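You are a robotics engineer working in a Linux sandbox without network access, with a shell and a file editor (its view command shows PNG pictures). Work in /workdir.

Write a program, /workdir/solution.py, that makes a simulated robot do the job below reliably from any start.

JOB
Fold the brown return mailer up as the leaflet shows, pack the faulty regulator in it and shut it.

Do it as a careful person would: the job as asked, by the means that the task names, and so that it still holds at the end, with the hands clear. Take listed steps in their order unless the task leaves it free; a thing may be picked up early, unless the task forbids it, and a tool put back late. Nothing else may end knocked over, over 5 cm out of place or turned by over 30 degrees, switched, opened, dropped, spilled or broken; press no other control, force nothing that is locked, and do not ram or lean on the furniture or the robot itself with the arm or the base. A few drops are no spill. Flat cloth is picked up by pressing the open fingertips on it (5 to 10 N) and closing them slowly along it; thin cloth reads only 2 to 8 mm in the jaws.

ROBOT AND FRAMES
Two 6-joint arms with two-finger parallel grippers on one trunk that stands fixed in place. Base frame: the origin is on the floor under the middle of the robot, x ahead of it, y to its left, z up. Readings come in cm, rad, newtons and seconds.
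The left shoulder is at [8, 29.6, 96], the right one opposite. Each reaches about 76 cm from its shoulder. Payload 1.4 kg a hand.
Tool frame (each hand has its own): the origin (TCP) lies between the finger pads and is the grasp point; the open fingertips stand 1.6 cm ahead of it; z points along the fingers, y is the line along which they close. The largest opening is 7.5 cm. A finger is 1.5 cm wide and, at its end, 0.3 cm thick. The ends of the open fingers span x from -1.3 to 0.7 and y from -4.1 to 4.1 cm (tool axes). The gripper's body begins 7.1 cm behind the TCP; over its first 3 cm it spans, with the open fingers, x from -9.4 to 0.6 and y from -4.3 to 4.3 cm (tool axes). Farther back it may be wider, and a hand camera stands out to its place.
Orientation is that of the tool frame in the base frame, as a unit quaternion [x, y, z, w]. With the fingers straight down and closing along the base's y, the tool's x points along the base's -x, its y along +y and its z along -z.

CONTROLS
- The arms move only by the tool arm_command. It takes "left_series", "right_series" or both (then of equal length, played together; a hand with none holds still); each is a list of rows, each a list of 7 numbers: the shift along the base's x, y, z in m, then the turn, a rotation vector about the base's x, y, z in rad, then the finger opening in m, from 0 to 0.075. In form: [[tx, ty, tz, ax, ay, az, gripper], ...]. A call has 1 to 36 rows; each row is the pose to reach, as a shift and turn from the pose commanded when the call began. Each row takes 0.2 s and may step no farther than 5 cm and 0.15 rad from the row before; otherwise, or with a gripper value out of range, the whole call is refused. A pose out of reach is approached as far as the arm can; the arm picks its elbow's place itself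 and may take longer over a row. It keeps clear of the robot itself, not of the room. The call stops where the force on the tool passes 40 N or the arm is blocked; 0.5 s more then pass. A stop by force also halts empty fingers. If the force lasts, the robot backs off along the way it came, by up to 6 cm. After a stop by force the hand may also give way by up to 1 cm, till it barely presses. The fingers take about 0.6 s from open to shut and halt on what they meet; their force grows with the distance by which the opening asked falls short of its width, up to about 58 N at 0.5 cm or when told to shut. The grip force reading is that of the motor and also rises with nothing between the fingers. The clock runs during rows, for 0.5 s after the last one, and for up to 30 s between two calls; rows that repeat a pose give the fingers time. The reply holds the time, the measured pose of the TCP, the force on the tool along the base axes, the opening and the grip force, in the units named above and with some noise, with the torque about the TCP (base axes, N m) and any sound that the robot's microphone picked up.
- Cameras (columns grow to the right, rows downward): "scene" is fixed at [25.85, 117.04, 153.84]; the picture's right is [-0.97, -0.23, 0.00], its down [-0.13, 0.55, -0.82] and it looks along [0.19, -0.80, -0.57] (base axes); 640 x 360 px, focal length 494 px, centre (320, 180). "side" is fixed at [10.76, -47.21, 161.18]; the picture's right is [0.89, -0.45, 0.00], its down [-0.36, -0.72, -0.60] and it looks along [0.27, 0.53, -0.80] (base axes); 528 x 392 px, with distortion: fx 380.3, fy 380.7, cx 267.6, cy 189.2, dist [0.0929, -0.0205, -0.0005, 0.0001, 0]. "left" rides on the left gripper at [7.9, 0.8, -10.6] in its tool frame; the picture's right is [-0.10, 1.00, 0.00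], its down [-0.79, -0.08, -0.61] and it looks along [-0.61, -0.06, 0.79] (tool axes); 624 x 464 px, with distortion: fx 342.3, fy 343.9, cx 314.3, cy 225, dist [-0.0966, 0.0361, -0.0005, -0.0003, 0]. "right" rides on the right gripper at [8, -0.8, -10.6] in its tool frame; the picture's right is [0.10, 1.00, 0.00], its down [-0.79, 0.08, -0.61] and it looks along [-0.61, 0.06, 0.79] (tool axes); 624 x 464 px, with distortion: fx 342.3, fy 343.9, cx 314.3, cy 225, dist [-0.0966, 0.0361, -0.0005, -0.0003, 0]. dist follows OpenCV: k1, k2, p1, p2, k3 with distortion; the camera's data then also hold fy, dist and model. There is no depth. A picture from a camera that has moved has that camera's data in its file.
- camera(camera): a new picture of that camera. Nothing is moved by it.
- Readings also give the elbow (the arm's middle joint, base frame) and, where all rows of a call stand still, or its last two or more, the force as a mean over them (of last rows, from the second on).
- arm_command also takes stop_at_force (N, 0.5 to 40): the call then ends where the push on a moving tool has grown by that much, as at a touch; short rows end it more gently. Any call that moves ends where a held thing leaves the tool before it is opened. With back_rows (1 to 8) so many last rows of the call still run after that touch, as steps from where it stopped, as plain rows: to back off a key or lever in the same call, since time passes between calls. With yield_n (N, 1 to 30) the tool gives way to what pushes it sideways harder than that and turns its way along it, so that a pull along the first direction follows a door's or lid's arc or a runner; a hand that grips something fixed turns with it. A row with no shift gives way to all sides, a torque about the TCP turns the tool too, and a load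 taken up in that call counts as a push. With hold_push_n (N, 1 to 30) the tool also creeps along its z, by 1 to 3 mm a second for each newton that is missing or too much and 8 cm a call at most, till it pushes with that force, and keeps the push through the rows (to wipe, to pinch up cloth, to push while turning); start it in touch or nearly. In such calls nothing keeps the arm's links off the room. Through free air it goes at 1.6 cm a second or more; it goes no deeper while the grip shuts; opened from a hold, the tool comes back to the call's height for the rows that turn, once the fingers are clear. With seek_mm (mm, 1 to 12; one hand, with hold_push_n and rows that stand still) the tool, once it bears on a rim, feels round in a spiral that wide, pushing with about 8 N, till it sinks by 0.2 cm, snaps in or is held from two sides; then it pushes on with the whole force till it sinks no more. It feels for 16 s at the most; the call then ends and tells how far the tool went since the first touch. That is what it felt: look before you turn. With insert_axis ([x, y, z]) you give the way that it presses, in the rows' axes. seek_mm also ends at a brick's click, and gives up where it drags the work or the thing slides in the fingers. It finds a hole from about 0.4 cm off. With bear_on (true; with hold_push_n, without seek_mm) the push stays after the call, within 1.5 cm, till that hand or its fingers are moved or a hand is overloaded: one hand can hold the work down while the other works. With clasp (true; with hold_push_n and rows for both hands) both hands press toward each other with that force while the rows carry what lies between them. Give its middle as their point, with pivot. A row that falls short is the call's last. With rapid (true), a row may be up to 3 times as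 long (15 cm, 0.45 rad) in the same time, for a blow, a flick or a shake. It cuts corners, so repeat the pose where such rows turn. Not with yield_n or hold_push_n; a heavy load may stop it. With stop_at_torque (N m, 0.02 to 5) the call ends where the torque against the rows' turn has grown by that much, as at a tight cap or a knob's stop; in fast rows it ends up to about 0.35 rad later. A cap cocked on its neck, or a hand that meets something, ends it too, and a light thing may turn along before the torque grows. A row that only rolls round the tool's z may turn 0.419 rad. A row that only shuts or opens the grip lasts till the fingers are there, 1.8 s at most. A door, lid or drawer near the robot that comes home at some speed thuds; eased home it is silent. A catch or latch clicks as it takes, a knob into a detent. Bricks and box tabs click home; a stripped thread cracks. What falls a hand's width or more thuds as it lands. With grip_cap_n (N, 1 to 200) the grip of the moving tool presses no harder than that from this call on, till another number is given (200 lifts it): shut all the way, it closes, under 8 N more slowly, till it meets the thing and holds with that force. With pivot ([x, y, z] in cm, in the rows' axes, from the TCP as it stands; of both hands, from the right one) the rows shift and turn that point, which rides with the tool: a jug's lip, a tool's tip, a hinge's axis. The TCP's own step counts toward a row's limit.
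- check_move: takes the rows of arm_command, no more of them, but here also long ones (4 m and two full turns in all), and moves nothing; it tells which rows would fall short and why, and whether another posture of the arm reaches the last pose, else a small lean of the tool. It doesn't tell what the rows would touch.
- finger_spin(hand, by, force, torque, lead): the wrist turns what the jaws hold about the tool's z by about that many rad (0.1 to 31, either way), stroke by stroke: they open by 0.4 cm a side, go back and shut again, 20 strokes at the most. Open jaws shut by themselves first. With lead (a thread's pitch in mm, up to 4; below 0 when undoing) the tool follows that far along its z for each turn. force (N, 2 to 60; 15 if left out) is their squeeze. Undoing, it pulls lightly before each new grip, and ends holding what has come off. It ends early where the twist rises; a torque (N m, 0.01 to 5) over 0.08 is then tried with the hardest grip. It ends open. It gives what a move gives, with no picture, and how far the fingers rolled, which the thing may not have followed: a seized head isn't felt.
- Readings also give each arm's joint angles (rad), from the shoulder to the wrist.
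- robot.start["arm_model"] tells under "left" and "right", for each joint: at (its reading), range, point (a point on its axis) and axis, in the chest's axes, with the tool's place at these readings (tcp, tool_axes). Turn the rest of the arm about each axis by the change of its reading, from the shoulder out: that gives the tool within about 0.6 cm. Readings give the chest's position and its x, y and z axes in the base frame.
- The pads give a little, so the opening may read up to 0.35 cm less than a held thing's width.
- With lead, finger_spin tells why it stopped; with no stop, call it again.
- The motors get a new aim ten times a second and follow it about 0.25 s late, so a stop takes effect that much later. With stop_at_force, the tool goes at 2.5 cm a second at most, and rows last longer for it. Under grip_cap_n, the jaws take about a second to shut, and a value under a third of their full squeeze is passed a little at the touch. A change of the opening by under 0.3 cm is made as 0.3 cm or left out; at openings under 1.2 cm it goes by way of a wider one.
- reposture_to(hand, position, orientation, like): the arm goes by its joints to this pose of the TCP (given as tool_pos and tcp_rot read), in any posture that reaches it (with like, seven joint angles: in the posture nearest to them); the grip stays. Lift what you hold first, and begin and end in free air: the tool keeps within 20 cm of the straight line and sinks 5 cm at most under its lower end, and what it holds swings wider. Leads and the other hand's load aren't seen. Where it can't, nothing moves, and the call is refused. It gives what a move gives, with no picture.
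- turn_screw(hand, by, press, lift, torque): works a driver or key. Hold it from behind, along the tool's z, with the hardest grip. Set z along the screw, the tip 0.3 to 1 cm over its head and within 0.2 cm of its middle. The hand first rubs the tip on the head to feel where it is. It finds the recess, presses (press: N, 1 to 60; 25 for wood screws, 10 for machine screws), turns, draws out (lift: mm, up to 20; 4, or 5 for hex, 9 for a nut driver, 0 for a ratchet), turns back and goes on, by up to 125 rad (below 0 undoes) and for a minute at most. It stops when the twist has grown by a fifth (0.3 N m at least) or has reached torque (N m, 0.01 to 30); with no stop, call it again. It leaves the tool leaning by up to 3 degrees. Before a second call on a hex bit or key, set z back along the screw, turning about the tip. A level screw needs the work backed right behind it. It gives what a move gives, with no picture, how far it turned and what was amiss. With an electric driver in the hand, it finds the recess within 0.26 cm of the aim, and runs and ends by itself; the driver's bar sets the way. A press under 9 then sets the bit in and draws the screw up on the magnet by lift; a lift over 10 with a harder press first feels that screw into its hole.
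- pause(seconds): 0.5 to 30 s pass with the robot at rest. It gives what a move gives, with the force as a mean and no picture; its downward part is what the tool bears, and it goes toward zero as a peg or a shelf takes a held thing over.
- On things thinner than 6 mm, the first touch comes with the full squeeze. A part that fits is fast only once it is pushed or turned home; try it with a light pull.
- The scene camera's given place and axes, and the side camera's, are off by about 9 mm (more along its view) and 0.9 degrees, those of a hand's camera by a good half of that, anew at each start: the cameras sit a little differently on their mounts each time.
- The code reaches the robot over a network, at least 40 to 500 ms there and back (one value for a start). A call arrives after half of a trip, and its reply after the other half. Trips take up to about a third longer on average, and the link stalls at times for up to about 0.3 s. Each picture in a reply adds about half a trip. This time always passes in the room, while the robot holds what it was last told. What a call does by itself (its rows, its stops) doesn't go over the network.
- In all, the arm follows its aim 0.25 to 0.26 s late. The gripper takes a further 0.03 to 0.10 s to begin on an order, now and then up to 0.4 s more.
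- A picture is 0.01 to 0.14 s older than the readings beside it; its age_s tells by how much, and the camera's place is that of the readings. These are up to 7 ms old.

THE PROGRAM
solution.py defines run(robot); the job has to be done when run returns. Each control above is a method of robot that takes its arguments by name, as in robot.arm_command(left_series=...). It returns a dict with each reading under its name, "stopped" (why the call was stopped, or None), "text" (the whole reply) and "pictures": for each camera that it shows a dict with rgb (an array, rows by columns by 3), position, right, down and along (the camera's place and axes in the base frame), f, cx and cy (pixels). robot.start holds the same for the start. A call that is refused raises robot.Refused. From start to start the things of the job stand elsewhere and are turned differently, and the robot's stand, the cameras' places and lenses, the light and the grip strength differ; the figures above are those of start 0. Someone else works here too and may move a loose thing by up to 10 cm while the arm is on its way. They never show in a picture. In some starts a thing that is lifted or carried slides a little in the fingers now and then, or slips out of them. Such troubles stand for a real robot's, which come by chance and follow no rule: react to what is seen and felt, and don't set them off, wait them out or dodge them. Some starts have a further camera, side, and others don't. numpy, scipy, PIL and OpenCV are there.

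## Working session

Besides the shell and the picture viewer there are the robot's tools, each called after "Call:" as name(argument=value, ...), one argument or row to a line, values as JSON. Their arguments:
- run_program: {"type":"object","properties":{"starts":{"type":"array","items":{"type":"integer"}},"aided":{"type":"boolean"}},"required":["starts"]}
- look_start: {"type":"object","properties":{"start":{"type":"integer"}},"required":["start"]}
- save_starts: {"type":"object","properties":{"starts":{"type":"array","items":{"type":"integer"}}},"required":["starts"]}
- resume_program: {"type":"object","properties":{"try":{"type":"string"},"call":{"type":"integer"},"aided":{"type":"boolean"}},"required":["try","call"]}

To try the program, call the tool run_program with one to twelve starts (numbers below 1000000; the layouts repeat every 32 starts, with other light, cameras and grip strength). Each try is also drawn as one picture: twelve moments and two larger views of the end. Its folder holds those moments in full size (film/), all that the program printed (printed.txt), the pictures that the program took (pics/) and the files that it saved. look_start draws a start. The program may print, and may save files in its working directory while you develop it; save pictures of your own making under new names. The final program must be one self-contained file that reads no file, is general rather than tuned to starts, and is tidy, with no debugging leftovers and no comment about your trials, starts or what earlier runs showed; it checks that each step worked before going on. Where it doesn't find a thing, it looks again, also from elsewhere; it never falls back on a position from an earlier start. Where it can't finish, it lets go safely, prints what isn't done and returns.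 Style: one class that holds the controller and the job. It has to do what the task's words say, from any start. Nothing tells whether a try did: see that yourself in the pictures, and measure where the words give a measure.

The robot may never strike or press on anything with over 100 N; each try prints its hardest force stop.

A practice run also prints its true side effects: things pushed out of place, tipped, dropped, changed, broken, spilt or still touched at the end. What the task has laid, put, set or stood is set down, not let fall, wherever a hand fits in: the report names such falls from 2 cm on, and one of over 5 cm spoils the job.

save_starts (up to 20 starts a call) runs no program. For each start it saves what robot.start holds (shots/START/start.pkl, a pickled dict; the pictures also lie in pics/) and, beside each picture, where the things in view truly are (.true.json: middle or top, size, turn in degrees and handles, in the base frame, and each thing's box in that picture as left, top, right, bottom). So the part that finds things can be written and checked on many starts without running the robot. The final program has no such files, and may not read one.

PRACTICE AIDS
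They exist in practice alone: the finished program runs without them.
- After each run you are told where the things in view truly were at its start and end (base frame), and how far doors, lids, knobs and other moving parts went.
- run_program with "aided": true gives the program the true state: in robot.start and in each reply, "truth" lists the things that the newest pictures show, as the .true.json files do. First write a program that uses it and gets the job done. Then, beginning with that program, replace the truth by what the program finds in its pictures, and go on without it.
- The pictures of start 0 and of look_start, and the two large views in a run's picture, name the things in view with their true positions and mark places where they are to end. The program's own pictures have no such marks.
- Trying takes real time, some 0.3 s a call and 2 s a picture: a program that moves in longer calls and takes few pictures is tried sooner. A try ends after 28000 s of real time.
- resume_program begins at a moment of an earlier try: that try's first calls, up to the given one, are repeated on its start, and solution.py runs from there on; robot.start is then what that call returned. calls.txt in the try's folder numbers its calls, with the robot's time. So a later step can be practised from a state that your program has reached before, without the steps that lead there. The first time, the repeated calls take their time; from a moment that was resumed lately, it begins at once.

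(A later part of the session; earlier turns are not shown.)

```bash
cd /workdir; cat src/job.py
```

```text
SIDE = {'L': -1, 'R': 1}
WORKER = {'L': 'left', 'R': 'right'}


def vec(*v):
    return np.array(v, float)


def finger(side, opening):
    """The end of the pad on this side of the tool."""
    return TIP + (0, side * opening / 2, 0)


def backed_off(pose, by):
    return pose._replace(place=pose.place - by * pose.turn[:, 2], push=np.zeros(3))


class Job:
    # ---- the mailer's frame: x along the floor, y toward the lid, z up from the table

    def angle(self, name):
        return deg(self.x[crease(name)])

    def panel(self, name, **angles):
        """Turn and shift from the flat blank to a panel in the mailer's frame, if these creases stood so."""
        x = self.x.copy()
        x[POSE] = 0, 0, CARD / 2, 0, 0, 0
        for panel, angle in angles.items():
            x[crease(panel)] = rad(angle)
        R, t = panel_frames(x)
        return R[PANEL[name]], t[PANEL[name]]

    def on_panel(self, name, point, **angles):
        R, t = self.panel(name, **angles)
        return R @ point + t

    def placed(self, poses, stand=None):
        """Poses from the mailer's frame into the base frame."""
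        x, y, yaw = self.x[[0, 1, 5]] if stand is None else stand
        frame = rotv(yaw * UP)
        return [pose._replace(place=vec(x, y, TABLE) + frame @ pose.place, turn=frame @ pose.turn, push=frame @ pose.push)
                for pose in poses]

    def approach(self, hand, make, moving=None, **options):
        """Go to the first of the poses, look, and give the commands for the rest as things then stand."""
        self.travel(hand, self.plan(hand, self.placed(make()), moving)[0], **options)
        self.look(hand)
        return self.plan(hand, self.placed(make()), moving)[1:]

    def park(self, hand):
        side = 1 if hand == 'left' else -1
        self.travel(hand, (vec(30, side * 48, 96), down(side * 30, 15), None))

    def hold(self, hand, place, turn, force=18):
        """Press the floor on the table with shut fingers."""
        touch = Pose(vec(*place, CARD), turn, push=-4 * UP)
        above, *way = self.approach(hand, lambda: [backed_off(touch, 8), backed_off(touch, 1), touch, touch,
                                                   touch._replace(push=-force * UP)])
        self.move(hand, *self.rows(hand, [above], 2, 0.1), *self.rows_after(hand, above, way, 0.6))
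        self.show(hand, 'hold')  # DEV

    def let_go(self, hand, by=7):
        p, R = self.read(hand)
        self.move(hand, (p + 0.3 * UP, R, None), (p + 1.5 * UP, R, None), (p + 1.5 * UP - by * R[:, 2], R, None), step=1.5)

    def peel(self, hand, name, hinge, outward, length, heading, pitch, squeeze, press, upto=47):
        """Pin the card just inside a crease with one finger and curl the panel up with the other."""
        hinge, outward = vec(*hinge, CARD), vec(*outward, 0)
        s, wide = np.sign(rotz(heading)[:, 1] @ outward), min(length + 1.9, 7.5)

        def pose(roll, opening, height=0.0, push=0 * UP, span=length + 1):
            return Pose(hinge - outward + height * UP, down(heading, pitch, s * roll), opening, vec(0.5, -s * (span / 2 + 0.1), 1.6), push)
        poses = [pose(-3, wide, 3, span=wide), pose(-3.5, wide, 0, -5 * UP, wide), pose(-3.5, wide, 0, -press * UP)]
        poses += [pose(roll, length - 0.4, 0, -press * UP - (squeeze - 9) * outward * (roll >= 0)) for roll in np.r_[-3.5, 0, 2, 4, np.linspace(8, upto, 8)]]
        poses += [pose(upto, 7.5, 0, -5 * UP, 7.5), pose(upto, 7.5, 1, span=7.5), pose(upto / 2, 7.5, 7, span=7.5)]
        touch, pin, pinch, *way = self.approach(hand, lambda: poses, name, grip_cap_n=squeeze)
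        self.move(hand, touch, touch, pin, step=0.6)
        self.move(hand, *[pinch] * 6)
        self.move(hand, *way[:-3], *[way[-4]] * 5); self.T(hand, 'peak', fit=False)
        self.move(hand, *way[-3:], step=1.5, grip_cap_n=200)
        self.look(hand, 'peeled')

    def fold_back_wall(self):
        worker, holder = HANDS

        def pose(a, y=10.1, lean=55, force=0.0):
            panel = 'tuck' if y > 21.92 else 'lid' if y > 10.965 else 'back'
            R, t = self.panel(panel, back=a, lid=min(a, np.interp(y, [11, 24], [0, 12])))
            return Pose(R @ (-3, y, -np.interp(a, [120, 170], [0.5, 0.2])) + t, down(0, 15, -lean), push=force * R[:, 2])

        def poses():
            edge = self.on_panel('tuck', (-3, 26.6, 0))[1]
            way = [Pose(vec(-3, edge + ahead, height), down(0, 15, -45)) for ahead, height in ((3, 5), (1.2, 1.3), (-0.3, 0.5))]
            way += [pose(a, 5.645 + np.interp(a, [0, 40, 65, 115], [19.6, 18.3, 18, 4.5]), np.interp(a, [50, 70, 110, 150], [45, 55, 50, 30]),
                         np.interp(a, [60, 115, 150], [0, 5, 10])) for a in np.arange(6, 157, 5)]
            way += [pose(165, lean=27, force=11), pose(176, lean=25, force=12)]
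            way += [pose(a, lean=lean) for a, lean in ((155, 30), (140, 38), (125, 45), (110, 52), (95, 55), (80, 55))]
            return way + [Pose(vec(-3, 14, 6), down(0, 15, -55))]
        self.approach(worker, poses, 'back')
        self.hold(holder, (-1, -4), down(0, 20, 55))
        way = self.plan(worker, self.placed(poses()), 'back')[1:]
        self.move(worker, *way[:-9]); self.T(worker, 'peak', fit=False)
        self.let_go(holder, 12); self.T(worker, 'peak', fit=False)
        self.move(worker, *way[-9:-7]); self.wait(20); self.T(worker, 'peak', fit=False); self.show(worker)
        self.move(worker, *way[-7:])
        self.expect(crease('back'), rad(90), rad(5))
        self.look(worker, 'set')

    def fold_front_wall(self):
        holder, worker = HANDS

        def pose(a, lean=50, force=0.0):
            R, t = self.panel('front', front=a)
            reach, behind = np.interp(a, [20, 50, 120], [4.1, 3.9, 4.5]), np.interp(a, [20, 50, 120, 170], [1.2, 0.45, 0.45, 0.2])
            return Pose(R @ (2.5, -5.645 - reach, -behind) + t, down(0, 8, lean), push=force * R[:, 2])

        def poses():
            rest = self.angle('front')
            under = pose(rest)
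            way = [under._replace(place=under.place + shift) for shift in ((0, -5, 4), (0, -2, 0.2), (0, -0.3, 0))]
            way += [pose(a, 50, np.interp(a, [rest, rest + 15, 120, 150], [1, 5, 5, 9])) for a in np.linspace(rest, 150, 20)]
            way += [pose(162, 48, 12), pose(172, 46, 14), pose(172, 46, 14)]
            return way + [pose(a, lean) for a, lean in ((155, 32), (140, 36), (125, 40), (110, 44), (95, 48), (80, 48))] + way[:1]
        self.approach(worker, poses, 'front')
        self.hold(holder, (-2.5, 0.5), down(0, 30, 0), 18)
        way = self.plan(worker, self.placed(poses()), 'front')[1:]
        self.move(worker, *way[:-7]); self.wait(20); self.T(worker, 'peak', fit=False)
        self.move(worker, *way[-7:])
        self.let_go(holder, 10)
        self.expect(crease('front'), rad(90), rad(5))
        self.look(worker, 'set')
        if self.angle('front') < 75:
            raise Hitch('front')

    def carry_by_front(self, hand, goal, x=-2.8):
        """Take the front wall between the fingers and set the mailer down at the goal (x, y, turn)."""
        def pose(reach, opening):
            return Pose(self.on_panel('front', (x, -5.645 - reach, 0)), down(0, 15, 90 - self.angle('front')), opening)
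        self.move(hand, *self.approach(hand, lambda: [pose(9, 4), pose(6, 4), pose(2.5, 4), *[pose(2.5, 0)] * 3], 'floor'), step=1.5)
        begin, end, held = self.x[[0, 1, 5]], vec(goal[0], goal[1], rad(goal[2])), pose(2.5, 0)
        way = [self.placed([held._replace(place=held.place + UP)], stand)[0] for stand in np.linspace(begin, end, 14)]
        way += self.placed([held, *[pose(2.5, 4)] * 3, pose(9, 4)], end)
        self.move(hand, *self.plan(hand, way, 'floor'), step=2, turn=0.08)
        self.expect([0, 1, 5], end, [1, 1, 0.05])

    def wait(self, seconds):
        self.reply = self.robot.pause(seconds=seconds)
        self.note('move')  # DEV

    def fold_ear(self, wall, side, peak=152, stay=6):
        hand, s, name = WORKER[side], SIDE[side], wall + 'ear' + side
        blade = np.array([(-1.5, -0.45, 0.3), (-1.5, 0.45, 0.3), (0.6, -0.45, 0.3), (0.6, 0.45, 0.3), (0.6, 0, 1.6), (-0.8, 0, 1.6)])

        def pose(a, behind=0.0):
            R, t = self.panel(name, **{name: a})
            if wall == 'front':
                turn = down(90, 20, s * np.interp(a, [30, 120], [40, 30]))
            else:
                turn = down(90 - s * np.interp(a, [0, 90], [0, 25]), np.interp(a, [-30, 20, 110, 145], [5, 5, 3, 15]), s * 54)
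            offset = ((blade - TIP) @ turn.T @ R[:, 2]).max() + CARD / 2 + behind
            return Pose(R @ (s * 12.7, -7.7 if wall == 'front' else 7.7, -offset) + t, turn, push=2 * R[:, 2])

        def poses():
            rest = self.angle(name)
            begin, end = pose(rest, 1.5), pose(70)
            if wall == 'back':
                begin = pose(rest)._replace(place=self.on_panel(name, (s * 14.1, 7.7, 0)) + (-1.5 * s, 2, 0))
                begin = [backed_off(begin, 4), begin]
                rest = max(rest, 0)
            else:
                begin = [backed_off(begin, 4), begin]
            return [*begin, *map(pose, np.linspace(rest, peak, 14)), pose(115), pose(90), end, backed_off(end, 6)]
        way = self.approach(hand, poses, name)
        self.move(hand, *way[:-4]); self.wait(stay); self.T(hand, 'peak', fit=False)  # DEV
        self.move(hand, *way[-4:])
        self.look(hand, 'set')

    def front_grip(self, hand, a, reach=2.0, opening=0.0, press=0.0):
        """The front wall between the fingers, the hand leaning to its own side."""
        s = -1 if hand == 'left' else 1
        R, t = self.panel('front', front=a)
        return Pose(R @ (s * 3.5, -5.645 - reach, 0) + t, R @ self.panel('front', front=90)[0].T @ down(90 + s * 90, 25), opening, push=-press * UP)

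    def hold_front(self, hand):
        def poses():
            rest = self.angle('front')
            way = [self.front_grip(hand, rest, reach, opening) for reach, opening in ((10, 3.5), (6, 3.5), (2, 3.5), (2, 0), (2, 0), (2, 0))]
            return way + [self.front_grip(hand, a, press=press) for a, press in zip(np.linspace(rest, 91, 5), np.linspace(4, 14, 5))]
        self.move(hand, *self.approach(hand, poses, 'front'), step=1.5)
        self.show(hand, 'front')  # DEV

    def release_front(self, hand):
        p, R = self.read(hand)
        self.move(hand, (p, R, 0), *[(p, R, 3.5)] * 3, (p - 8 * R[:, 2], R, 3.5), step=2)

    def square_back_wall(self, side):
        """Hold the back wall upright till its crease has taken that set."""
        hand, s = WORKER[side], SIDE[side]

        def pose(a, behind=0.0, force=0.0):
            R, t = self.panel('back', back=a)
            return Pose(R @ (s * 7.3, 9.3, -0.5 - behind) + t, down(90 + s * 12, 3, s * 52), push=force * R[:, 2])

        def poses():
            begin = pose(self.angle('back'), 1.5)
            return [backed_off(begin, 7), begin, pose(self.angle('back')), pose(93, force=3), pose(93, force=5), pose(86, 1.5), backed_off(pose(86, 1.5), 7)]
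        way = self.approach(hand, poses, 'back')
        self.move(hand, *way[:-2], step=1); self.T(hand, 'down', fit=False); self.show(hand)
        self.wait(15)
        self.move(hand, *way[-2:], step=2)
        self.look(hand, 'set')

    def roll_in(self, side):
        hand, s = WORKER[side], SIDE[side]
        outer, top, inner = (name + side for name in ('outer', 'top', 'inner'))

        def pose(a, bend, opening=0.0, force=3.0, behind=0.0, reach=3.0):
            R, t = self.panel(inner, **{outer: a, top: max(bend - 20, 0) / 2, inner: bend - max(bend - 20, 0) / 2})
            place = R @ (s * (15.305 + reach), -1.3, -CARD / 2 - behind) + t
            lean = np.interp(a + bend, [50, 110, 180, 225], [48, 22, 18, 0])
            return Pose(np.maximum(place, (-99, -99, 0.3)), down(90, 24, s * lean), opening, finger(s, opening), force * R[:, 2])

        def poses():
            bend = self.angle(top) + self.angle(inner)
            begin = Pose(self.on_panel(inner, (s * 22, -1.3, 0)) * (1, 1, 0) + 0.5 * UP, down(90, 24, s * 48))
            way = [begin._replace(place=begin.place + 4 * UP), begin]
            way += [pose(a, bend + 7 * min(a / 15, 1), np.interp(a, [50, 90], [0, 3]), 1.5, np.interp(a, [0, 30], [1.5, 0.3]), np.interp(a, [20, 60], [4, 3]))
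                    for a in np.linspace(self.angle(outer), 90, 16)]
            way += [pose(90, b, np.interp(b, [20, 60], [3, 4.2]), 4, 0.2, np.interp(b, [90, 135], [3, 3.8])) for b in np.linspace(35, 135, 11)]
            way += [Pose(vec(s * (9.5 - opening / 2), -1.3, height), down(90, 24, 0), opening)
                    for opening, height in ((3.7, 2.2), (3.2, 1.5), (2.7, 1.1), (2.3, 1.1), (1.9, 1.2), (1.5, 1.3), (1.5, 2.2))]
            return way + [Pose(vec(s * 9, -1.3, height), down(90, 24, 0), 0.75, push=-force * UP) for height, force in ((2.2, 0), (2.2, 12), (1.2, 12))]
        *way, pinch, press, slide = self.approach(hand, poses, outer)
        self.move(hand, *way); self.T(hand, 'roll', fit=False)
        self.move(hand, *[pinch] * 3)
        self.move(hand, press, slide, slide, step=0.15); self.T(hand, 'slid', fit=False)

    def release(self, hand, opening=3.0, by=8):
        p, R = self.read(hand)
        self.move(hand, (p, R, None), *[(p, R, opening)] * 3, (p - by * R[:, 2], R, opening), step=2, grip_cap_n=200)

    def press_ridge(self, side, y=0.0, force=18):
        hand, s = WORKER[side], SIDE[side]
        touch = Pose(vec(s * 8.75, y, 5.6), down(90, 24, 0), push=-3 * UP)
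        way = self.approach(hand, lambda: [backed_off(touch, 5), backed_off(touch, 1), touch, touch, *[touch._replace(push=-force * UP)] * 3], 'outer' + side)
        self.move(hand, *way, step=0.6); self.T(hand, 'ridge', fit=False); self.show(hand)

    def fold_wing(self, side, peak=128):
        hand, s, name = WORKER[side], SIDE[side], 'wing' + side

        def pose(a, behind=0.0, force=0.0):
            R, t = self.panel(name, **{name: a})
            return Pose(R @ (s * 11.5, 16.4, -0.5 - behind) + t, down(90 + s * (8 - 0.3 * max(a, 0)), 5, s * 62), push=force * R[:, 2])

        def poses():
            rest = self.angle(name)
            begin, end = pose(rest, 1.5), pose(60)
            return [backed_off(begin, 5), begin, pose(rest), *[pose(a, force=4) for a in np.linspace(rest + 8, peak, 12)], pose(100), pose(80), end, backed_off(end, 6)]
        way = self.approach(hand, poses, name)
        self.move(hand, *way[:6]); self.T(hand, 'mid', fit=False)  # DEV
        self.move(hand, *way[6:-4]); self.wait(8); self.T(hand, 'peak', fit=False)  # DEV
        self.move(hand, *way[-4:])
        self.look(hand, 'set')

    def fold_tuck(self, hand, peak=125):
        s = -1 if hand == 'left' else 1
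        upright = self.panel('tuck', back=90, lid=0, tuck=0)[0]

        def pose(a, reach=1.8, opening=0.0):
            R, t = self.panel('tuck', tuck=a)
            return Pose(R @ (-s, 21.92 + reach, 0) + t, R @ upright.T @ down(90 + s * 90, 35), opening)

        def poses():
            rest = self.angle('tuck')
            way = [pose(rest, reach, opening) for reach, opening in ((9, 3.5), (5.5, 3.5), (1.8, 3.5), (1.8, 0), (1.8, 0), (1.8, 0))]
            way += [pose(a) for a in np.linspace(rest, peak, 14)]
            return way + [pose(a) for a in (110, 95, 80, 70)] + [pose(70, opening=3.5)] * 3 + [pose(70, 9, 3.5)]
        way = self.approach(hand, poses, 'tuck')
        self.move(hand, *way[:-8], step=2); self.T(hand, 'peak', fit=False)  # DEV
        self.move(hand, *way[-8:], step=2)
        self.look(hand, 'set')

    def back_stop(self, side):
        hand, s = WORKER[side], SIDE[side]
        touch = Pose(vec(s * 5.5, 6.5, 0), down(90 + s * 5, 3, s * 48), push=-4 * UP)
        away = touch._replace(place=touch.place + (0, 1, 1), push=0 * UP)
        way = self.approach(hand, lambda: [backed_off(away, 8), away, touch, touch, touch._replace(push=-22 * UP)], 'back')
        self.move(hand, *way, step=1); self.show(hand)

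    def shut_lid(self, hand, x=4.5):
        s = -1 if hand == 'left' else 1

        def pose(lid, tuck, lean, slack=0.0, above=0.0):
            """One fingertip on the flap and the other on the lid."""
            turn = down(90 + s * 90, 20, -s * lean)
            R, t = self.panel('lid', lid=lid)
            front, closing = self.on_panel('tuck', (x, 25.1, -CARD / 2), lid=lid, tuck=tuck), -s * turn[:, 1]
            opening = ((R @ (x, 21.92, -CARD / 2) + t - front) @ R[:, 2]) / (closing @ R[:, 2]) + slack
            return Pose(front + above * UP, turn, min(opening, 7.5), finger(s, min(opening, 7.5)))

        def poses():
            lid, tuck = self.angle('lid'), self.angle('tuck')
            way = [pose(lid, tuck, 0, 1.5, 4), pose(lid, tuck, 0, 1.5), pose(lid + 3, 82, 0, 1.2), pose(lid + 6, 92, 0, 0.8)]
            way += [pose(a, np.interp(a, [6, 30, 55, 67, 74], [92, 102, 113, 113, 106]), np.interp(a, [0, 30, 67], [0, 5, 38]), np.interp(a, [6, 20], [0.8, 0]))
                    for a in np.linspace(lid + 10, 74, 17)]
            for a, lean, force in ((75, 30, 2), (78, 20, 4), (82, 10, 5), (86, 3, 6), (90, 0, 8), (91, 0, 12)):
                way.append(Pose(self.on_panel('lid', (x, 19.6, -CARD / 2), lid=a), down(90 + s * 90, 20, -s * lean), 5.0, finger(-s, 5.0), -force * UP))
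            return way
        way = self.approach(hand, poses, 'lid')
        for a, b in ((0, 3), (3, 9), (9, 14), (14, 17), (17, 20), (20, 23), (23, 26)):
            self.move(hand, *way[a:b], step=1.5); self.T(hand, 'shut', fit=False); self.show(hand)
        self.let_go(hand); self.look(hand, 'set')
```

```bash
cd /workdir; cat src/geo.py; cat src/arm.py
```

```text
import re
from collections import namedtuple

import numpy as np
import cv2
from scipy.sparse.csgraph import dijkstra
from scipy.spatial.transform import Rotation

HANDS = ('left', 'right')
TABLE = 74.0
CARD = 0.27
UP = np.array([0., 0., 1.])
rad, deg = np.radians, np.degrees


def other_hand(hand):
    return HANDS[1 - HANDS.index(hand)]


def unit(v):
    v = np.asarray(v, float)
    return v / np.linalg.norm(v, axis=-1, keepdims=True)


def rotv(v):
    return cv2.Rodrigues(np.asarray(v, float))[0]


def logr(R):
    return Rotation.from_matrix(R).as_rotvec()


def rotz(degrees):
    return rotv([0, 0, rad(degrees)])


def wrap(degrees):
    return (degrees + 180) % 360 - 180


def down(heading=0, pitch=0, roll=0):
    """Fingers down, the hand's camera behind them; pitch tips them ahead, roll to the left."""
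    return rotz(heading) @ rotv([rad(roll), 0, 0]) @ rotv([0, -rad(pitch), 0]) @ np.diag([-1., 1, -1])


def build_panels():
    """The blank's panels: name, parent, a point of the crease, the way from it, corners.

    A corner's third number is 1 where the side that begins there is a cut edge.
    """
    panels = [('floor', None, (0, 0), (1, 0), [(-9.33, -5.65, 0), (9.33, -5.65, 0), (9.33, 5.65, 0), (-9.33, 5.65, 0)]),
              ('front', 'floor', (0, -5.645), (0, -1),
               [(-9, -5.645, 0), (-9, -10.95, 1), (-1.1, -10.95, 0), (1.1, -10.95, 1), (9, -10.95, 0), (9, -5.645, 0)]),
              ('back', 'floor', (0, 5.645), (0, 1), [(-9, 5.645, 0), (9, 5.645, 0), (9, 10.965, 0), (-9, 10.965, 0)]),
              ('lid', 'back', (0, 10.965), (0, 1), [(-8.2, 10.965, 0), (8.2, 10.965, 0), (8.2, 21.92, 0), (-8.2, 21.92, 0)]),
              ('tuck', 'lid', (0, 21.92), (0, 1),
               [(-7.9, 21.92, 0), (7.9, 21.92, 1), (7.9, 24.7, 1), (7.4, 26.1, 1), (6, 26.6, 1), (-6, 26.6, 1),
                (-7.4, 26.1, 1), (-7.9, 24.7, 1)])]
    for side, s in (('L', -1), ('R', 1)):
        half = [('outer', 'floor', 9.327, [(9.327, -5.7, 1), (14.63, -5.7, 0), (14.63, 5.7, 1), (9.327, 5.7, 0)]),
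                ('top', 'outer' + side, 14.63, [(14.63, -5.35, 1), (15.305, -5.35, 0), (15.305, 5.35, 1), (14.63, 5.35, 0)]),
                ('inner', 'top' + side, 15.305, [(15.305, -5.35, 1), (20.5, -5.25, 1), (20.5, 5.25, 1), (15.305, 5.35, 0)]),
                ('wing', 'lid', 8.2, [(8.2, 11.1, 0), (8.5, 11.1, 1), (10, 12.1, 1), (11.5, 13.7, 1), (12.6, 15.6, 1),
                                      (12.6, 19.7, 1), (8.2, 21.33, 0)])]
        for wall, t in (('front', -1), ('back', 1)):
            ear = [(9, 5.9, 1), (13.8, 5.9, 0), (14.1, 6.2, 1), (14.1, 9.3, 1), (11.7, 10.7, 1), (9, 10.7, 0)]
            half.append((wall + 'ear', wall, 9.0, [(x, t * y, c) for x, y, c in ear]))
        panels += [(name + side, parent, (s * at, 0), (s, 0), [(s * x, y, c) for x, y, c in corners])
                   for name, parent, at, corners in half]
    return panels


PANELS = build_panels()
PANEL = {p[0]: i for i, p in enumerate(PANELS)}
PARENT = [PANEL.get(p[1]) for p in PANELS]
PIVOT = np.array([(*p[2], 0) for p in PANELS], float)
AXIS = np.cross([(*p[3], 0) for p in PANELS], UP)
CORNERS = [np.array(p[4], float) for p in PANELS]


def sides_of(corners):
    """Start, end, outward normal and kind of each side of a convex polygon."""
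    a = np.c_[corners[:, :2], np.zeros(len(corners))]
    b = np.roll(a, -1, 0)
    n = unit(np.cross(b - a, UP))
    return a, b, n * np.sign(((a - a.mean(0)) * n).sum(1))[:, None], corners[:, 2]


def build_slabs():
    """Each panel as the planes (normals, offsets) that bound it."""
    slabs = []
    for corners in CORNERS:
        a, _, n, _ = sides_of(corners)
        slabs.append((np.vstack([n, UP, -UP]), np.r_[(a * n).sum(1), CARD / 2, CARD / 2]))
    return slabs


def build_rim(step=0.4):
    """Points along the cut edges: panel, place on the flat blank, outward normal."""
    rim = []
    for i, corners in enumerate(CORNERS):
        for a, b, n, cut in zip(*sides_of(corners)):
            count = int(np.linalg.norm(b - a) / step) * int(cut)
            for t in (np.arange(count) + .5) / max(count, 1):
                p = a + t * (b - a)
                if not (abs(p[0]) > 20.4 and 1.8 < abs(p[1]) < 4.1):
                    rim.append((i, p, n))
    return [np.array(column) for column in zip(*rim)]


def build_chain():
    """chain[i, j]: crease j carries panel i."""
    chain = np.eye(len(PANELS))
    for i in range(1, len(PANELS)):
        chain[i] += chain[PARENT[i]]
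    return chain[:, 1:]


SLABS, CHAIN = build_slabs(), build_chain()
RIM_PANEL, RIM_POINT, RIM_NORMAL = build_rim()

# The estimate: the floor's place and turn, the creases, and for each arm its joints' offsets,
# their play in the present posture and the seat of its camera.
POSE, CREASES = slice(0, 6), slice(6, 22)
OFFSET = {'left': slice(22, 28), 'right': slice(40, 46)}
PLAY = {'left': slice(28, 34), 'right': slice(46, 52)}
MOUNT = {'left': slice(34, 40), 'right': slice(52, 58)}
STATES = 58


def crease(name):
    return 5 + PANEL[name]


def panel_frames(x):
    """Turn and shift of every panel from the flat blank to the base frame."""
    Rs, ts = [rotv([x[3], x[4], 0]) @ rotv([0, 0, x[5]])], [x[:3]]
    for i in range(1, len(PANELS)):
        R, up = rotv(AXIS[i] * x[5 + i]), PARENT[i]
        Rs.append(Rs[up] @ R)
        ts.append(Rs[up] @ (PIVOT[i] - R @ PIVOT[i]) + ts[up])
    return np.array(Rs), np.array(ts)


def carry(frames, panel, points, shift=True):
    return np.einsum('nij,nj->ni', frames[0][panel], points) + (frames[1][panel] if shift else 0)


def cast(frames, origin, rays):
    """For each ray and panel, the multiple of the ray at which it enters that panel."""
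    hits = np.full((len(rays), len(PANELS)), np.inf)
    for i, (normals, offsets) in enumerate(SLABS):
        normals = normals @ frames[0][i].T
        along = rays @ normals.T
        at = (offsets - normals @ (origin - frames[1][i])) / np.where(np.abs(along) < 1e-9, 1e-9, along)
        enter = np.where(along < 0, at, 0).max(1)
        hit = enter < np.where(along < 0, np.inf, at).min(1)
        hits[hit, i] = enter[hit]
    return hits


def distance_to_panels(frames, points, moving=None):
    """A lower bound of each point's distance from the nearest panel that the moving crease doesn't carry."""
    nearest = np.full(points.shape[:-1], np.inf)
    for (normals, offsets), R, t, creases in zip(SLABS, *frames, CHAIN):
        if moving == 'floor' or moving and creases[PANEL[moving] - 1]:
            continue
        beyond = np.maximum((points - t) @ (R @ normals.T) - offsets, 0)
        nearest = np.minimum(nearest, np.hypot(beyond[..., :-2].max(-1), beyond[..., -2:].max(-1)))
    return nearest


def project(pic, view, points):
    R, t = view
    local = (points - t) @ R
    z = np.maximum(local[..., 2], 1e-2)
    x, y = local[..., 0] / z, local[..., 1] / z
    if 'dist' in pic:
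        k1, k2, p1, p2 = pic['dist'][:4]
        r2 = np.minimum(x * x + y * y, 2)
        f = 1 + k1 * r2 + k2 * r2 * r2
        xy = np.clip(x * y, -2, 2)
        x, y = x * f + 2 * p1 * xy + p2 * r2, y * f + 2 * p2 * xy + p1 * r2
    return np.stack([pic['f'] * x + pic['cx'], pic.get('fy', pic['f']) * y + pic['cy']], -1)


def rays_of(pic, view, pixels):
    K = np.array([[pic['f'], 0, pic['cx']], [0, pic.get('fy', pic['f']), pic['cy']], [0, 0, 1]])
    flat = cv2.undistortPoints(np.asarray(pixels, float).reshape(-1, 1, 2), K, np.asarray(pic.get('dist', np.zeros(5)), float))
    return np.c_[flat[:, 0], np.ones(len(flat))] @ view[0].T


def given_view(pic):
    return Rotation.from_matrix(np.array([pic['right'], pic['down'], pic['along']]).T).as_matrix(), np.array(pic['position'], float)

STIFFNESS = np.array([250, 350, 250, 20, 22, 18.])
JOINTS = [0, 1, 3, 4, 5, 6]
ELBOW_STRAIGHT, SHOULDER_AHEAD, WRIST_LINK = 0.24, 2.0, 7.39
KNUCKLE = np.array([-4.4, 0, -16.64])
TIP = np.array([0.3, 0, 1.6])
MOUNTING_PLATE = np.array([[-12, -46, 77], [17, 46, 87]])
TILTS = np.array([(0, 0, 0)] + [rotz(way) @ (rad(tilt), 0, 0) for tilt in (4, 8, 12, 17, 22, 28) for way in range(0, 360, 30)])
Pose = namedtuple('Pose', 'place turn opening point push', defaults=(0.0, TIP, np.zeros(3)))
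# Balls that cover a finger (at no opening) and the rest of the hand: x, y, z in the tool frame and radius.
FINGER_BALLS = np.array([(-0.3, 0.15, 0.9, 0.7), (-0.8, 0.3, -0.7, 1.1), (-0.5, 0.6, -2.6, 1.2), (-2.9, 0.6, -2.6, 1.2),
                         (-0.7, 0.9, -5, 1.5), (-3.1, 0.9, -5, 1.5), (-5.5, 0.9, -5.2, 1.5), (-7.6, 0.9, -6, 1.2)])
FINGER_ENDS = 8
HAND_BALLS = np.array([(x, y, -9, 2.3) for x in (-7.4, -4.4, -1.4) for y in (-2.3, 2.3)]
                      + [(x, y, -7.9, 1) for x in (-8.6, -5.8, -3, -0.2) for y in (-3.7, 3.7)]
                      + [(-4.4, 0, -13, 3.3), (-4.4, 0, -17, 3.6), (1.5, 0, -12.5, 1), (4.5, 0, -12, 1), (8.3, 0, -11.3, 2.1)])


class Hitch(Exception):
    """A step did not go as planned."""


class Arm:
    def start_arms(self, robot):
        self.robot, self.reply = robot, robot.start
        chest = np.array(self.reply['chest position'])
        self.arm = {}
        self.reply['arm_model'] = self.reply.get('arm_model') or MODEL  # DEV
        for hand, model in self.reply['arm_model'].items():
            self.arm[hand] = dict(at=np.array(model['at'])[JOINTS], range=np.array(model['range'])[JOINTS],
                                  point=np.array(model['point'])[JOINTS] + chest, axis=unit(np.array(model['axis'])[JOINTS]),
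                                  tcp=np.array(model['tcp']) + chest,
                                  turn=Rotation.from_matrix(np.array(model['tool_axes']).T).as_matrix())
        self.aim = {hand: self.read(hand) for hand in HANDS}
        self.opening = {hand: self.reply[hand + '_width'] for hand in HANDS}
        self.obstacles = []

    # ---- kinematics

    def read(self, hand):
        return np.array(self.reply[hand + '_tool_pos']), Rotation.from_quat(self.reply[hand + '_tcp_rot']).as_matrix()

    def joints(self, hand):
        return np.array(self.reply[hand + '_joint angles'])[JOINTS]

    def force(self, hand):
        return np.array(self.reply[hand + '_contact_force'])

    def forward(self, hand, q):
        """Place and turn of the tool, with the axis and a point of each joint."""
        arm, R, t, axes, points = self.arm[hand], np.eye(3), np.zeros(3), [], []
        for axis, point, angle in zip(arm['axis'], arm['point'], q - arm['at']):
            axes.append(R @ axis)
            points.append(R @ point + t)
            turn = rotv(axis * angle)
            t, R = t + R @ (point - turn @ point), R @ turn
        return R @ arm['tcp'] + t, R @ arm['turn'], np.array(axes), np.array(points)

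    def inverse(self, hand, p, R):
        """Joint readings for true poses, and how far they stay from their ends (negative: out of reach)."""
        arm = self.arm[hand]
        base, shoulder, elbow, wrist, knuckle, _ = arm['point']
        upper, fore = np.linalg.norm(elbow - shoulder), np.linalg.norm(wrist - elbow)
        out = p + R @ KNUCKLE - (*base[:2], shoulder[2])
        ahead, mirror = unit(out * (1, 1, 0)), np.sign(arm['axis'][0, 2])
        pitch = np.arctan2((R[..., 2] * ahead).sum(-1), R[..., 2, 2]) % (2 * np.pi)
        sway = np.arccos(np.clip(mirror * (R[..., 2] * np.cross(UP, ahead)).sum(-1), -1, 1))
        across = np.cos(pitch)[..., None] * ahead - np.sin(pitch)[..., None] * UP
        r = (out * ahead).sum(-1) - SHOULDER_AHEAD - WRIST_LINK * np.sin(pitch)
        h = out[..., 2] - WRIST_LINK * np.cos(pitch)
        bend = (r * r + h * h - upper ** 2 - fore ** 2) / (2 * upper * fore)
        crook = np.arccos(np.clip(bend, -1, 1))
        lift = np.arctan2(r, h) - np.arctan2(fore * np.sin(crook), upper + fore * np.cos(crook))
        q = np.stack([mirror * np.arctan2(ahead[..., 1], ahead[..., 0]), lift, crook + ELBOW_STRAIGHT, pitch - lift - crook - ELBOW_STRAIGHT,
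                      sway, -mirror * np.arctan2((R[..., 1] * across).sum(-1), (R[..., 0] * across).sum(-1))], -1) - self.x[OFFSET[hand]]
        low, high = arm['range'].T
        return q, np.minimum(np.minimum(q - low, high - q).min(-1), 2 * (0.99 - bend))

    def misreading(self, hand, x):
        return x[OFFSET[hand]] + x[PLAY[hand]]

    def tool(self, hand, x=None):
        """Where the tool truly is, by the estimate."""
        q, (p, R) = self.joints(hand), self.read(hand)
        before, after = self.forward(hand, q), self.forward(hand, q + self.misreading(hand, self.x if x is None else x))
        return p + after[0] - before[0], after[1] @ before[1].T @ R

    def aim_for(self, hand, p, R, point, push):
        """The pose to command so that this point of the tool is truly at p and pushes with that force."""
        q = self.inverse(hand, p - R @ point, R)[0]
        at, turn, axes, points = self.forward(hand, q + self.x[OFFSET[hand]])
        after = self.forward(hand, q - 0.7 * self.x[PLAY[hand]] + np.cross(axes, p - points) @ push / 100 / STIFFNESS)
        return p - R @ point + after[0] - at, after[1] @ turn.T @ R

    def plan(self, hand, poses, moving=None):
        """Commands for poses in the base frame, each tilted as little as keeps the arm within reach and clear.

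        The crease named as moving, and all that it carries, is meant to be touched.
        """
        place, turn, opening, point, push = (np.array(column) for column in zip(*poses))
        R = Rotation.from_rotvec(TILTS).as_matrix() @ turn[:, None]
        q, margin = self.inverse(hand, place[:, None] - (R @ point[:, None, :, None])[..., 0], R)
        gap = self.clearance(hand, q.reshape(-1, 6), opening.max(), FINGER_ENDS, moving).reshape(margin.shape)
        cost = deg(np.linalg.norm(TILTS, axis=1)) ** 2 / 30 + 400 * np.maximum(0.12 - margin, 0) + 8 * np.maximum(1 - gap, 0) ** 2
        change = deg(np.linalg.norm(TILTS[:, None] - TILTS, axis=-1)) ** 2 / 4
        for i in range(len(poses) - 1, 0, -1):
            cost[i - 1] += (cost[i] + change).min(1)
        chosen = [cost[0].argmin()]
        for row in cost[1:]:
            chosen.append((row + change[chosen[-1]]).argmin())
        picked = np.arange(len(poses)), chosen
        self.planned = deg(np.linalg.norm(TILTS[chosen], axis=1)).max(), margin[picked].min(), gap[picked].min()  # DEV
        if self.planned[0] > 13 or self.planned[2] < 0: print('   plan', hand, moving, 'tilt %.0f margin %.2f gap %.1f' % self.planned, gap[picked].argmin(), len(poses))  # DEV
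        if margin[picked].min() < 0.02:
            raise Hitch('out of reach')
        return [(*self.aim_for(hand, place[i], R[i, k], point[i], push[i]), opening[i]) for i, k in enumerate(chosen)]

    # ---- free paths

    def balls(self, hand, postures, opening):
        """Centres (for each posture) and radii of the balls that cover an arm; the fingers come first."""
        arm, R, t, links = self.arm[hand], np.eye(3)[None], np.zeros((1, 3)), []
        for axis, point, angles in zip(arm['axis'], arm['point'], (postures - arm['at']).T):
            turn = Rotation.from_rotvec(np.outer(angles, axis)).as_matrix()
            t, R = t + (R @ (point - turn @ point)[..., None])[..., 0], R @ turn
            links.append((R, t))
        finger = FINGER_BALLS + (0, opening / 2, 0, 0)
        tool = np.vstack([np.stack([finger, finger * (1, -1, 1, 1)], 1).reshape(-1, 4), HAND_BALLS])
        _, _, elbow, wrist, knuckle, _ = arm['point']
        crook = 6 * unit(np.cross(wrist - elbow, arm['axis'][2]))
        parts = ((5, arm['tcp'] + tool[:, :3] @ arm['turn'].T, tool[:, 3]),
                 (3, np.array([knuckle + 2.5 * arm['axis'][4], (knuckle + wrist) / 2]), [4.4, 4]),
                 (2, np.linspace(wrist, elbow + crook, 6), np.linspace(4.3, 6, 6)))
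        centres = [points @ links[link][0].transpose(0, 2, 1) + links[link][1][:, None] for link, points, _ in parts]
        return np.concatenate(centres, 1), np.concatenate([radii for _, _, radii in parts])

    def clearance(self, hand, postures, opening, skip=0, moving=None):
        """For each posture, the arm's distance from the mailer, the furniture and the other arm."""
        centres, radii = self.balls(hand, postures + self.x[OFFSET[hand]], opening)
        centres, radii, other = centres[:, skip:], radii[skip:], other_hand(hand)
        others, other_radii = self.balls(other, self.joints(other)[None] + self.x[OFFSET[other]], self.opening[other])
        gaps = [centres[..., 2] - TABLE, distance_to_panels(panel_frames(self.x), centres, moving),
                (np.linalg.norm(centres[:, :, None] - others, axis=-1) - other_radii).min(-1) - 1]
        for low, high in [MOUNTING_PLATE] + self.obstacles:
            gaps.append(np.linalg.norm(centres - np.clip(centres, low, high), axis=-1))
        return (np.min(gaps, 0) - radii).min(1)

    def route(self, hand, goal, opening, margin=3.0):
        """Postures that lead to the goal through free air: the shortest way over random stations."""
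        start, (low, high) = self.joints(hand), self.arm[hand]['range'].T
        random, scale = np.random.default_rng(0), np.array([45, 45, 30, 15, 15, 8.])
        stations = start + random.uniform(-0.1, 1.1, (160, 1)).clip(0, 1) * (goal - start)
        stations += random.uniform(0.15, 1, (160, 1)) * random.normal((0, -0.4, 0.1, -0.2, 0, 0), (.3, .3, .3, .35, .3, .2), (160, 6))
        stations = np.clip(stations, low + (0.1, 0.1, 0.5, 0.1, 0.1, 0.1), high - 0.1)
        stations = np.vstack([start, goal, stations[self.clearance(hand, stations, opening) > margin][:60]])
        length = np.linalg.norm((stations[:, None] - stations) * scale, axis=-1) + 3
        tight, cost, checked = self.clearance(hand, stations[:2], opening), length.copy(), set()
        while True:
            came_from = dijkstra(cost, indices=1, return_predecessors=True)[1]
            path = [0]
            while path[-1] != 1:
                path.append(came_from[path[-1]])
            fresh = {(min(a, b), max(a, b)) for a, b in zip(path, path[1:])} - checked
            if not fresh or len(checked) > 400:
                return stations[path]
            for a, b in fresh:
                postures = np.linspace(stations[a], stations[b], int(length[a, b] / 1.5) + 2)
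                from_ends = np.linalg.norm((postures[:, None] - stations[:2]) * scale, axis=-1)
                wanted = np.minimum(margin, (tight - 0.3 + 0.15 * from_ends).min(1))
                cost[a, b] = cost[b, a] = length[a, b] + 30 * np.maximum(wanted - self.clearance(hand, postures, opening), 0).sum()
            checked |= fresh

    # ---- motion

    def rows(self, hand, way, step, turn):
        (p0, R0), g0, rows = self.aim[hand], self.opening[hand], []
        for p1, R1, g1 in way:
            p1, R1, g1 = p0 if p1 is None else p1, R0 if R1 is None else R1, g0 if g1 is None else g1
            swing = logr(R1 @ R0.T)
            count = int(max(1, np.ceil(np.linalg.norm(p1 - p0) / step), np.ceil(np.linalg.norm(swing) / turn)))
            rows += [(p0 + (p1 - p0) * s, rotv(swing * s) @ R0, g0 + (g1 - g0) * s) for s in np.arange(1, count + 1) / count]
            p0, R0, g0 = p1, R1, g1
        return rows

    def go(self, ways, step=3.0, turn=0.13, carrying=False, **options):
        """Lead each hand through its list of (place, turn, opening); card that slips off a finger is no reason to stop."""
        series = {hand: self.rows(hand, way, step, turn) for hand, way in ways.items()}
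        count = max(map(len, series.values()))
        series = {hand: [rows[int(np.ceil((i + 1) * len(rows) / count)) - 1] for i in range(count)] for hand, rows in series.items()}
        for first in range(0, count, 36):
            call = {}
            for hand, rows in series.items():
                p0, R0 = self.aim[hand]
                call[hand + '_series'] = [[*((p - p0) / 100).tolist(), *logr(R @ R0.T).tolist(), float(np.clip(g, 0, 7.5)) / 100]
                                          for p, R, g in rows[first:first + 36]]
            self.reply = self.robot.arm_command(**call, **options)
            stopped = self.reply['stopped'] or ''
            short = stopped or 'out of reach' in self.reply['text']
            wanted = {hand: series[hand][first:] if hand in series else [(*self.aim[hand], self.opening[hand])] for hand in HANDS}
            for hand in HANDS:
                if hand in series and not short:
                    p, R, self.opening[hand] = wanted[hand][:36][-1]
                    self.aim[hand] = p, R
                elif hand in series or stopped:
                    self.aim[hand], self.opening[hand] = self.read(hand), self.reply[hand + '_width']
            self.note('move')  # DEV
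            if 'left the tool' in stopped and not carrying:
                row = int(re.search(r'row (\d+)', stopped)[1])
                return self.go({hand: way[row:] or way[-1:] for hand, way in wanted.items()}, step + 0.1, turn + 0.005, **options)
            if short:
                raise Hitch(stopped or 'a hand fell short of its aim')

    def move(self, hand, *way, **options):
        self.go({hand: way}, **options)

    def travel(self, hand, target, *then, **options):
        """Go to the target round whatever is in the way, and on through the poses that follow."""
        p, R, opening = target
        opening = self.opening[hand] if opening is None else opening
        stations, way = self.route(hand, self.inverse(hand, p, R)[0] + self.x[OFFSET[hand]], max(opening, self.opening[hand])), []
        for a, b in zip(stations, stations[1:]):
            fine = [self.forward(hand, q)[:2] for q in np.linspace(a, b, 12)]
            need = max(max(np.linalg.norm(u[0] - v[0]) / 4, np.linalg.norm(logr(u[1] @ v[1].T)) / 0.125) for u, v in zip(fine, fine[1:]))
            way += [(*self.forward(hand, q)[:2], None) for q in np.linspace(a, b, int(11 * need) + 2)[1:]]
        way = [(p1, R1, None if i < 2 else opening) for i, (p1, R1, _) in enumerate(way[:-1])] + [(p, R, opening)]
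        self.move(hand, *way, *self.rows_after(hand, way[-1], then), step=4.5, turn=0.14, **options)

    def rows_after(self, hand, begin, way, step=2.0):
        """A way in short steps, from a pose that the hand has not reached yet."""
        aim, opening = self.aim[hand], self.opening[hand]
        self.aim[hand], self.opening[hand] = begin[:2], begin[2]
        rows = self.rows(hand, way, step, 0.12)
        self.aim[hand], self.opening[hand] = aim, opening
        return rows
```

```bash
cd /workdir; cat src/dev.py; cat dev/b.py; cat dev/h2.py; cat dev/h3.py; cat dev/base.py; cat dev/mont.py
```

```text
import pickle
np.set_printoptions(precision=2, suppress=True, linewidth=170)
TRUE={'front wall':'front','back wall':'back','lid':'lid','tuck flap':'tuck'}
for _w,_s in (('left','L'),('right','R')):
    TRUE.update({_w+' outer wall':'outer'+_s,_w+' wall top':'top'+_s,_w+' inner wall':'inner'+_s,_w+' lid wing':'wing'+_s,_w+' front ear':'frontear'+_s,_w+' back ear':'backear'+_s})
def true_state(truth):
    ang={TRUE[t['name'][20:]]:t['now'] for t in truth or [] if 'now' in t and t['name'][20:] in TRUE}
    m=[t for t in truth or [] if t['name']=='brown return mailer']; pose=None
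    if m:
        pose=np.r_[m[0]['centre'],m[0]['yaw'],m[0]['tilt']]
        if m[0]['tilt']==0:
            ys=[]
            for t in truth:
                k=TRUE.get(t['name'][20:])
                if k in('outerL','outerR','front','back') or (k in('topL','topR','innerL','innerR','lid','tuck')):
                    a=AXIS[PANEL[k]]; ys.append(wrap(deg(np.arctan2(t['axis'][1],t['axis'][0])-np.arctan2(a[1],a[0]))-pose[3]))
            if ys: pose[3]+=np.clip(np.median(ys),-.5,.5)
    return pose,ang
class Dev:
    n=0; last={}; truth=None; use_truth=False
    def start_dev(self):
        self.log=[]
        if 'RESUME' in globals():
            self.__dict__.update(pickle.loads(RESUME))
    def note(self,kind,**kw):
        self.n+=1; r=self.reply
        extra=[l for l in r['text'].split('\n') if not l.startswith(('left_','right_','clock','chest')) and 'joints allow' not in l and 'stops so far' not in l] if kind=='move' else []
        if extra: print('  #%d'%self.n,[l[:110] for l in extra])
        st={k:v for k,v in self.__dict__.items() if k not in('log','robot','reply','arm')}
        self.log.append(dict(kind=kind,n=self.n,state=pickle.dumps(st),r={k:v for k,v in r.items() if k not in('pictures','arm_model')},**kw))
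    def restate(self):
        self.log[-1]['state']=pickle.dumps({k:v for k,v in self.__dict__.items() if k not in('log','robot','reply','arm')})
    def save(self): pickle.dump(self.log,open('log.pkl','wb'))
    def pic(self,cam,tag=''):
        r=self.robot.camera(camera=cam); self.truth=r.get('truth')
        if 'left_tool_pos' in r: self.reply=r
        self.note('pic',tag=tag,cam=cam,pic=r['pictures'][cam],truth=self.truth)
        return r['pictures'][cam]
    def take_truth(self):
        pose,ang=true_state(self.truth)
        if pose is not None:
            self.expect([0,1,2,5],[pose[0],pose[1],max(pose[2],74.135),rad(pose[3])],[.04,.04,.04,rad(.25)])
            self.expect([3,4],0,rad(.1+pose[4]))
        for k,v in ang.items(): self.expect(crease(k),rad(v),rad(.2))
    def T(self,cam,tag='',fit=True,tips=False):
        "picture, truth into the estimate, calibrate"
        pic=self.pic(cam,tag); self.take_truth(); s=''
        if cam in HANDS and fit:
            self.moved_on(cam)
            if tips: s+='tips %s '%self.seat_camera(cam,pic)
            p0=self.tool(cam)[0]
            self.x,I,n=self.fit(cam,pic,colour_maps(pic['rgb']),self.x,(40,30,24,16,10,6,4,3,3)); self.P=np.linalg.inv(I)
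            s+='n%d %.1f'%(n,np.linalg.norm(self.tool(cam)[0]-p0))
        self.restate(); pose,ang=true_state(self.truth)
        print('#%d'%self.n,tag,cam[0],pose is not None and '(%.1f %.1f %.0f%s)'%(*pose[[0,1,3]],' t%d'%pose[4] if pose[4] else ''),' '.join('%s %.0f'%(k,ang[k]) for k in PANEL if k in ang and abs(ang[k]-self.last.get(k,0))>1.5),s); self.last=dict(self.last,**{k:v for k,v in ang.items() if abs(v-self.last.get(k,0))>1.5}); self.restate()
        return ang
    def B(self,x,y,z=0): return np.r_[self.x[:2],TABLE]+rotv([0,0,self.x[5]])@[x,y,z]
    def Bv(self,*v): return rotv([0,0,self.x[5]])@np.array(v,float)
    def inB(self,p): return rotv([0,0,-self.x[5]])@(p-np.r_[self.x[:2],TABLE])
    def D(self,heading=0,pitch=0,roll=0): return down(deg(self.x[5])+heading,pitch,roll)
    def W(self,h,p,R,g=None,pt=TIP,F=None):
        return (*self.aim_for(h,self.B(*p),R,np.array(pt,float),None if F is None else self.Bv(*F)),g)
    def mv(self,h,*way,**kw): return self.go({h:list(way)},**kw)
    def look(self,h,tag=''): return self.T(h,tag)
    def show(self,h,tag='',pt=TIP):
        p,R=self.tool(h); print('#%d'%self.n,tag,h,'tip',self.inB(p+R@np.array(pt,float)),'F',rotv([0,0,-self.x[5]])@self.force(h),'w',self.reply[h+'_width'])
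class X(Dev,Job,Arm,See):
    def __init__(self,robot):
        self.start_arms(robot); self.start_estimate(); self.start_dev()
"""b.py exp.py [RUN CALL]: build solution.py from src + experiment, optionally with the state of an earlier try"""
import sys,pickle,glob
d=pickle.load(open('/workdir/shots/0/start.pkl','rb'))
src='MODEL=%r\n'%d['arm_model']
if len(sys.argv)>2:
    r=sorted(glob.glob('/workdir/runs/%s*'%sys.argv[2]))[-1]
    e=[e for e in pickle.load(open(r+'/log.pkl','rb')) if e['n']==int(sys.argv[3])][0]
    src+='RESUME=%r\n'%e['state']; print(r,e['kind'],e['r']['clock'])
src+=''.join(open('/workdir/src/'+f).read()+'\n' for f in ['geo.py','arm.py','see.py','job.py','dev.py'])+open('/workdir/dev/'+sys.argv[1]).read()
compile(src,'s','exec'); open('/workdir/solution.py','w').write(src)
def run(robot):
    c=X(robot)
    try:
        c.let_go('right'); c.park('right'); c.release('left'); c.press_ridge('L'); c.let_go('left')
        c.hold_front('left'); c.fold_wing('R'); c.fold_tuck('right'); c.park('right'); c.release('left',3.5); c.park('left')
        c.hold_front('right'); c.fold_wing('L'); c.release('right',3.5); c.park('right'); c.T('scene')
        c.back_stop('R'); c.shut_lid('left'); c.let_go('right'); c.park('left'); c.park('right'); c.wait(10); c.T('scene')
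    except Hitch as e: print('HITCH',e)
    finally: c.save()
def run(robot):
    c=X(robot)
    def rep(tag):
        a=true_state((c.pic('right'),c.truth)[1])[1]; o,t,i=(a[k+'R'] for k in ('outer','top','inner'))
        d=lambda q: np.array([np.cos(rad(q)),np.sin(rad(q))])
        p,R=c.tool('right')
        print(c.n,tag,o,t,i,'tab',vec(9.327,0)+5.303*d(o)+.675*d(o+t)+5.41*d(o+t+i),c.reply['right_width'],c.reply['right_grip_force'],c.force('right')[2],c.inB(p+R@TIP))
        return t
    def at(z,g,F=0): return c.plan('right',c.placed([Pose(vec(9,-1.3,z),down(90,24,0),g,push=-F*UP)]),'outerR')[0]
    try:
        for g,cap,F in ((0,16,16),(0,8,8),(1.1,200,4)):
            c.move('right',at(1.3,1.6),at(2.2,1.6),at(2.2,1.6),step=.5)
            c.move('right',*[at(2.2,g)]*7,grip_cap_n=cap); rep('shut')
            c.move('right',at(2.2,g,F),at(.7,g,F),at(.7,g,F),step=.15)
            if rep('slid')>74: break
        c.move('right',*[(None,None,g) for g in (1.6,1.6,2,2,3)]); rep('open')
    except Hitch as e: print('HITCH',e)
    finally: c.save()
import pickle,sys,glob
_d=pickle.load(open('/workdir/shots/0/start.pkl','rb')); MODEL=_d['arm_model']
for _f in ['geo.py','arm.py','see.py','job.py','dev.py']: exec(open('/workdir/src/'+_f).read())
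class Fake:
    def __init__(s,d): s.start=d
def offline(start=0): return X(Fake(pickle.load(open('/workdir/shots/%d/start.pkl'%start,'rb'))))
def load(run): return pickle.load(open(sorted(glob.glob('/workdir/runs/%s*'%run))[-1]+'/log.pkl','rb'))
import sys,glob,os,pickle
from PIL import Image, ImageDraw
# usage: mont.py run cols width n1 n2 a-b ...   (call numbers of pictures; none = all)
run=sys.argv[1]; cols=int(sys.argv[2]); W=int(sys.argv[3])
d=sorted(glob.glob(f'/workdir/runs/{run}*'))[-1]
L=[e for e in pickle.load(open(d+'/log.pkl','rb')) if e['kind']=='pic']
if len(sys.argv)>4:
    want=[]
    for a in sys.argv[4:]:
        if '-' in a: lo,hi=map(int,a.split('-')); want+=range(lo,hi+1)
        else: want.append(int(a))
    L=[e for e in L if e['n'] in want]
Hh=int(W*464/624)
im=Image.new('RGB',(W*cols,Hh*((len(L)+cols-1)//cols)))
for i,e in enumerate(L):
    a=Image.fromarray(e['pic']['rgb']); k=min(W/a.width,Hh/a.height); a=a.resize((int(a.width*k),int(a.height*k)),Image.LANCZOS)
    ImageDraw.Draw(a).text((4,4),'%d %s %s'%(e['n'],e['cam'],e['tag']),fill='yellow',stroke_width=1,stroke_fill='black'); im.paste(a,(i%cols*W,i//cols*Hh))
im.save('/workdir/dev/m.png'); print(len(L),im.size)
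```

```bash
cd /workdir; ls runs/046_start21 runs/046_start21/film; tail -40 runs/046_start21/printed.txt; python3 dev/mont.py 046 4 400
```

```text
runs/046_start21:
calls.txt
film
film.png
log.pkl
pics
printed.txt
solution.py

runs/046_start21/film:
00_388s.png
01_388s.png
02_417s.png
03_417s.png
04_417s.png
05_443s.png
06_443s.png
07_471s.png
08_471s.png
09_471s.png
10_483s.png
11_483s.png
#177  l (44.7 18.5 -90) tuck 20 topL 81 innerL 98 n92 0.2
#179 ridge l (44.7 18.5 -90) topL 94 innerL 86 
#179  left tip [-8.79 -1.59  4.87] F [-0.65 -5.39 33.1 ] w 0.0
#182  l (44.4 18.5 -88)  n74 0.3
#183 front left tip [-3.74 -6.24  1.54] F [-0.61 -0.48 18.7 ] w 0.22
#185  r (44.0 18.4 -89 t3) front 90 n58 0.3
#187 mid r (44.0 18.4 -89 t3) back 90 wingR 30 
#190 peak r (44.1 18.5 -88 t2) wingR 113 
#192 set r (44.1 18.5 -88 t2) wingR 66 n58 0.1
   plan right tuck tilt 22 margin 0.05 gap -3.7 17 28
#194  r (44.1 18.4 -88 t2)  n36 0.2
   plan right tuck tilt 28 margin 0.02 gap -3.8 16 28
  #195 ['right hand out of reach, approached as far as the arm can: row 16 (row 16: the arm would meet the other arm; s']
HITCH a hand fell short of its aim
8 (1600, 594)
```

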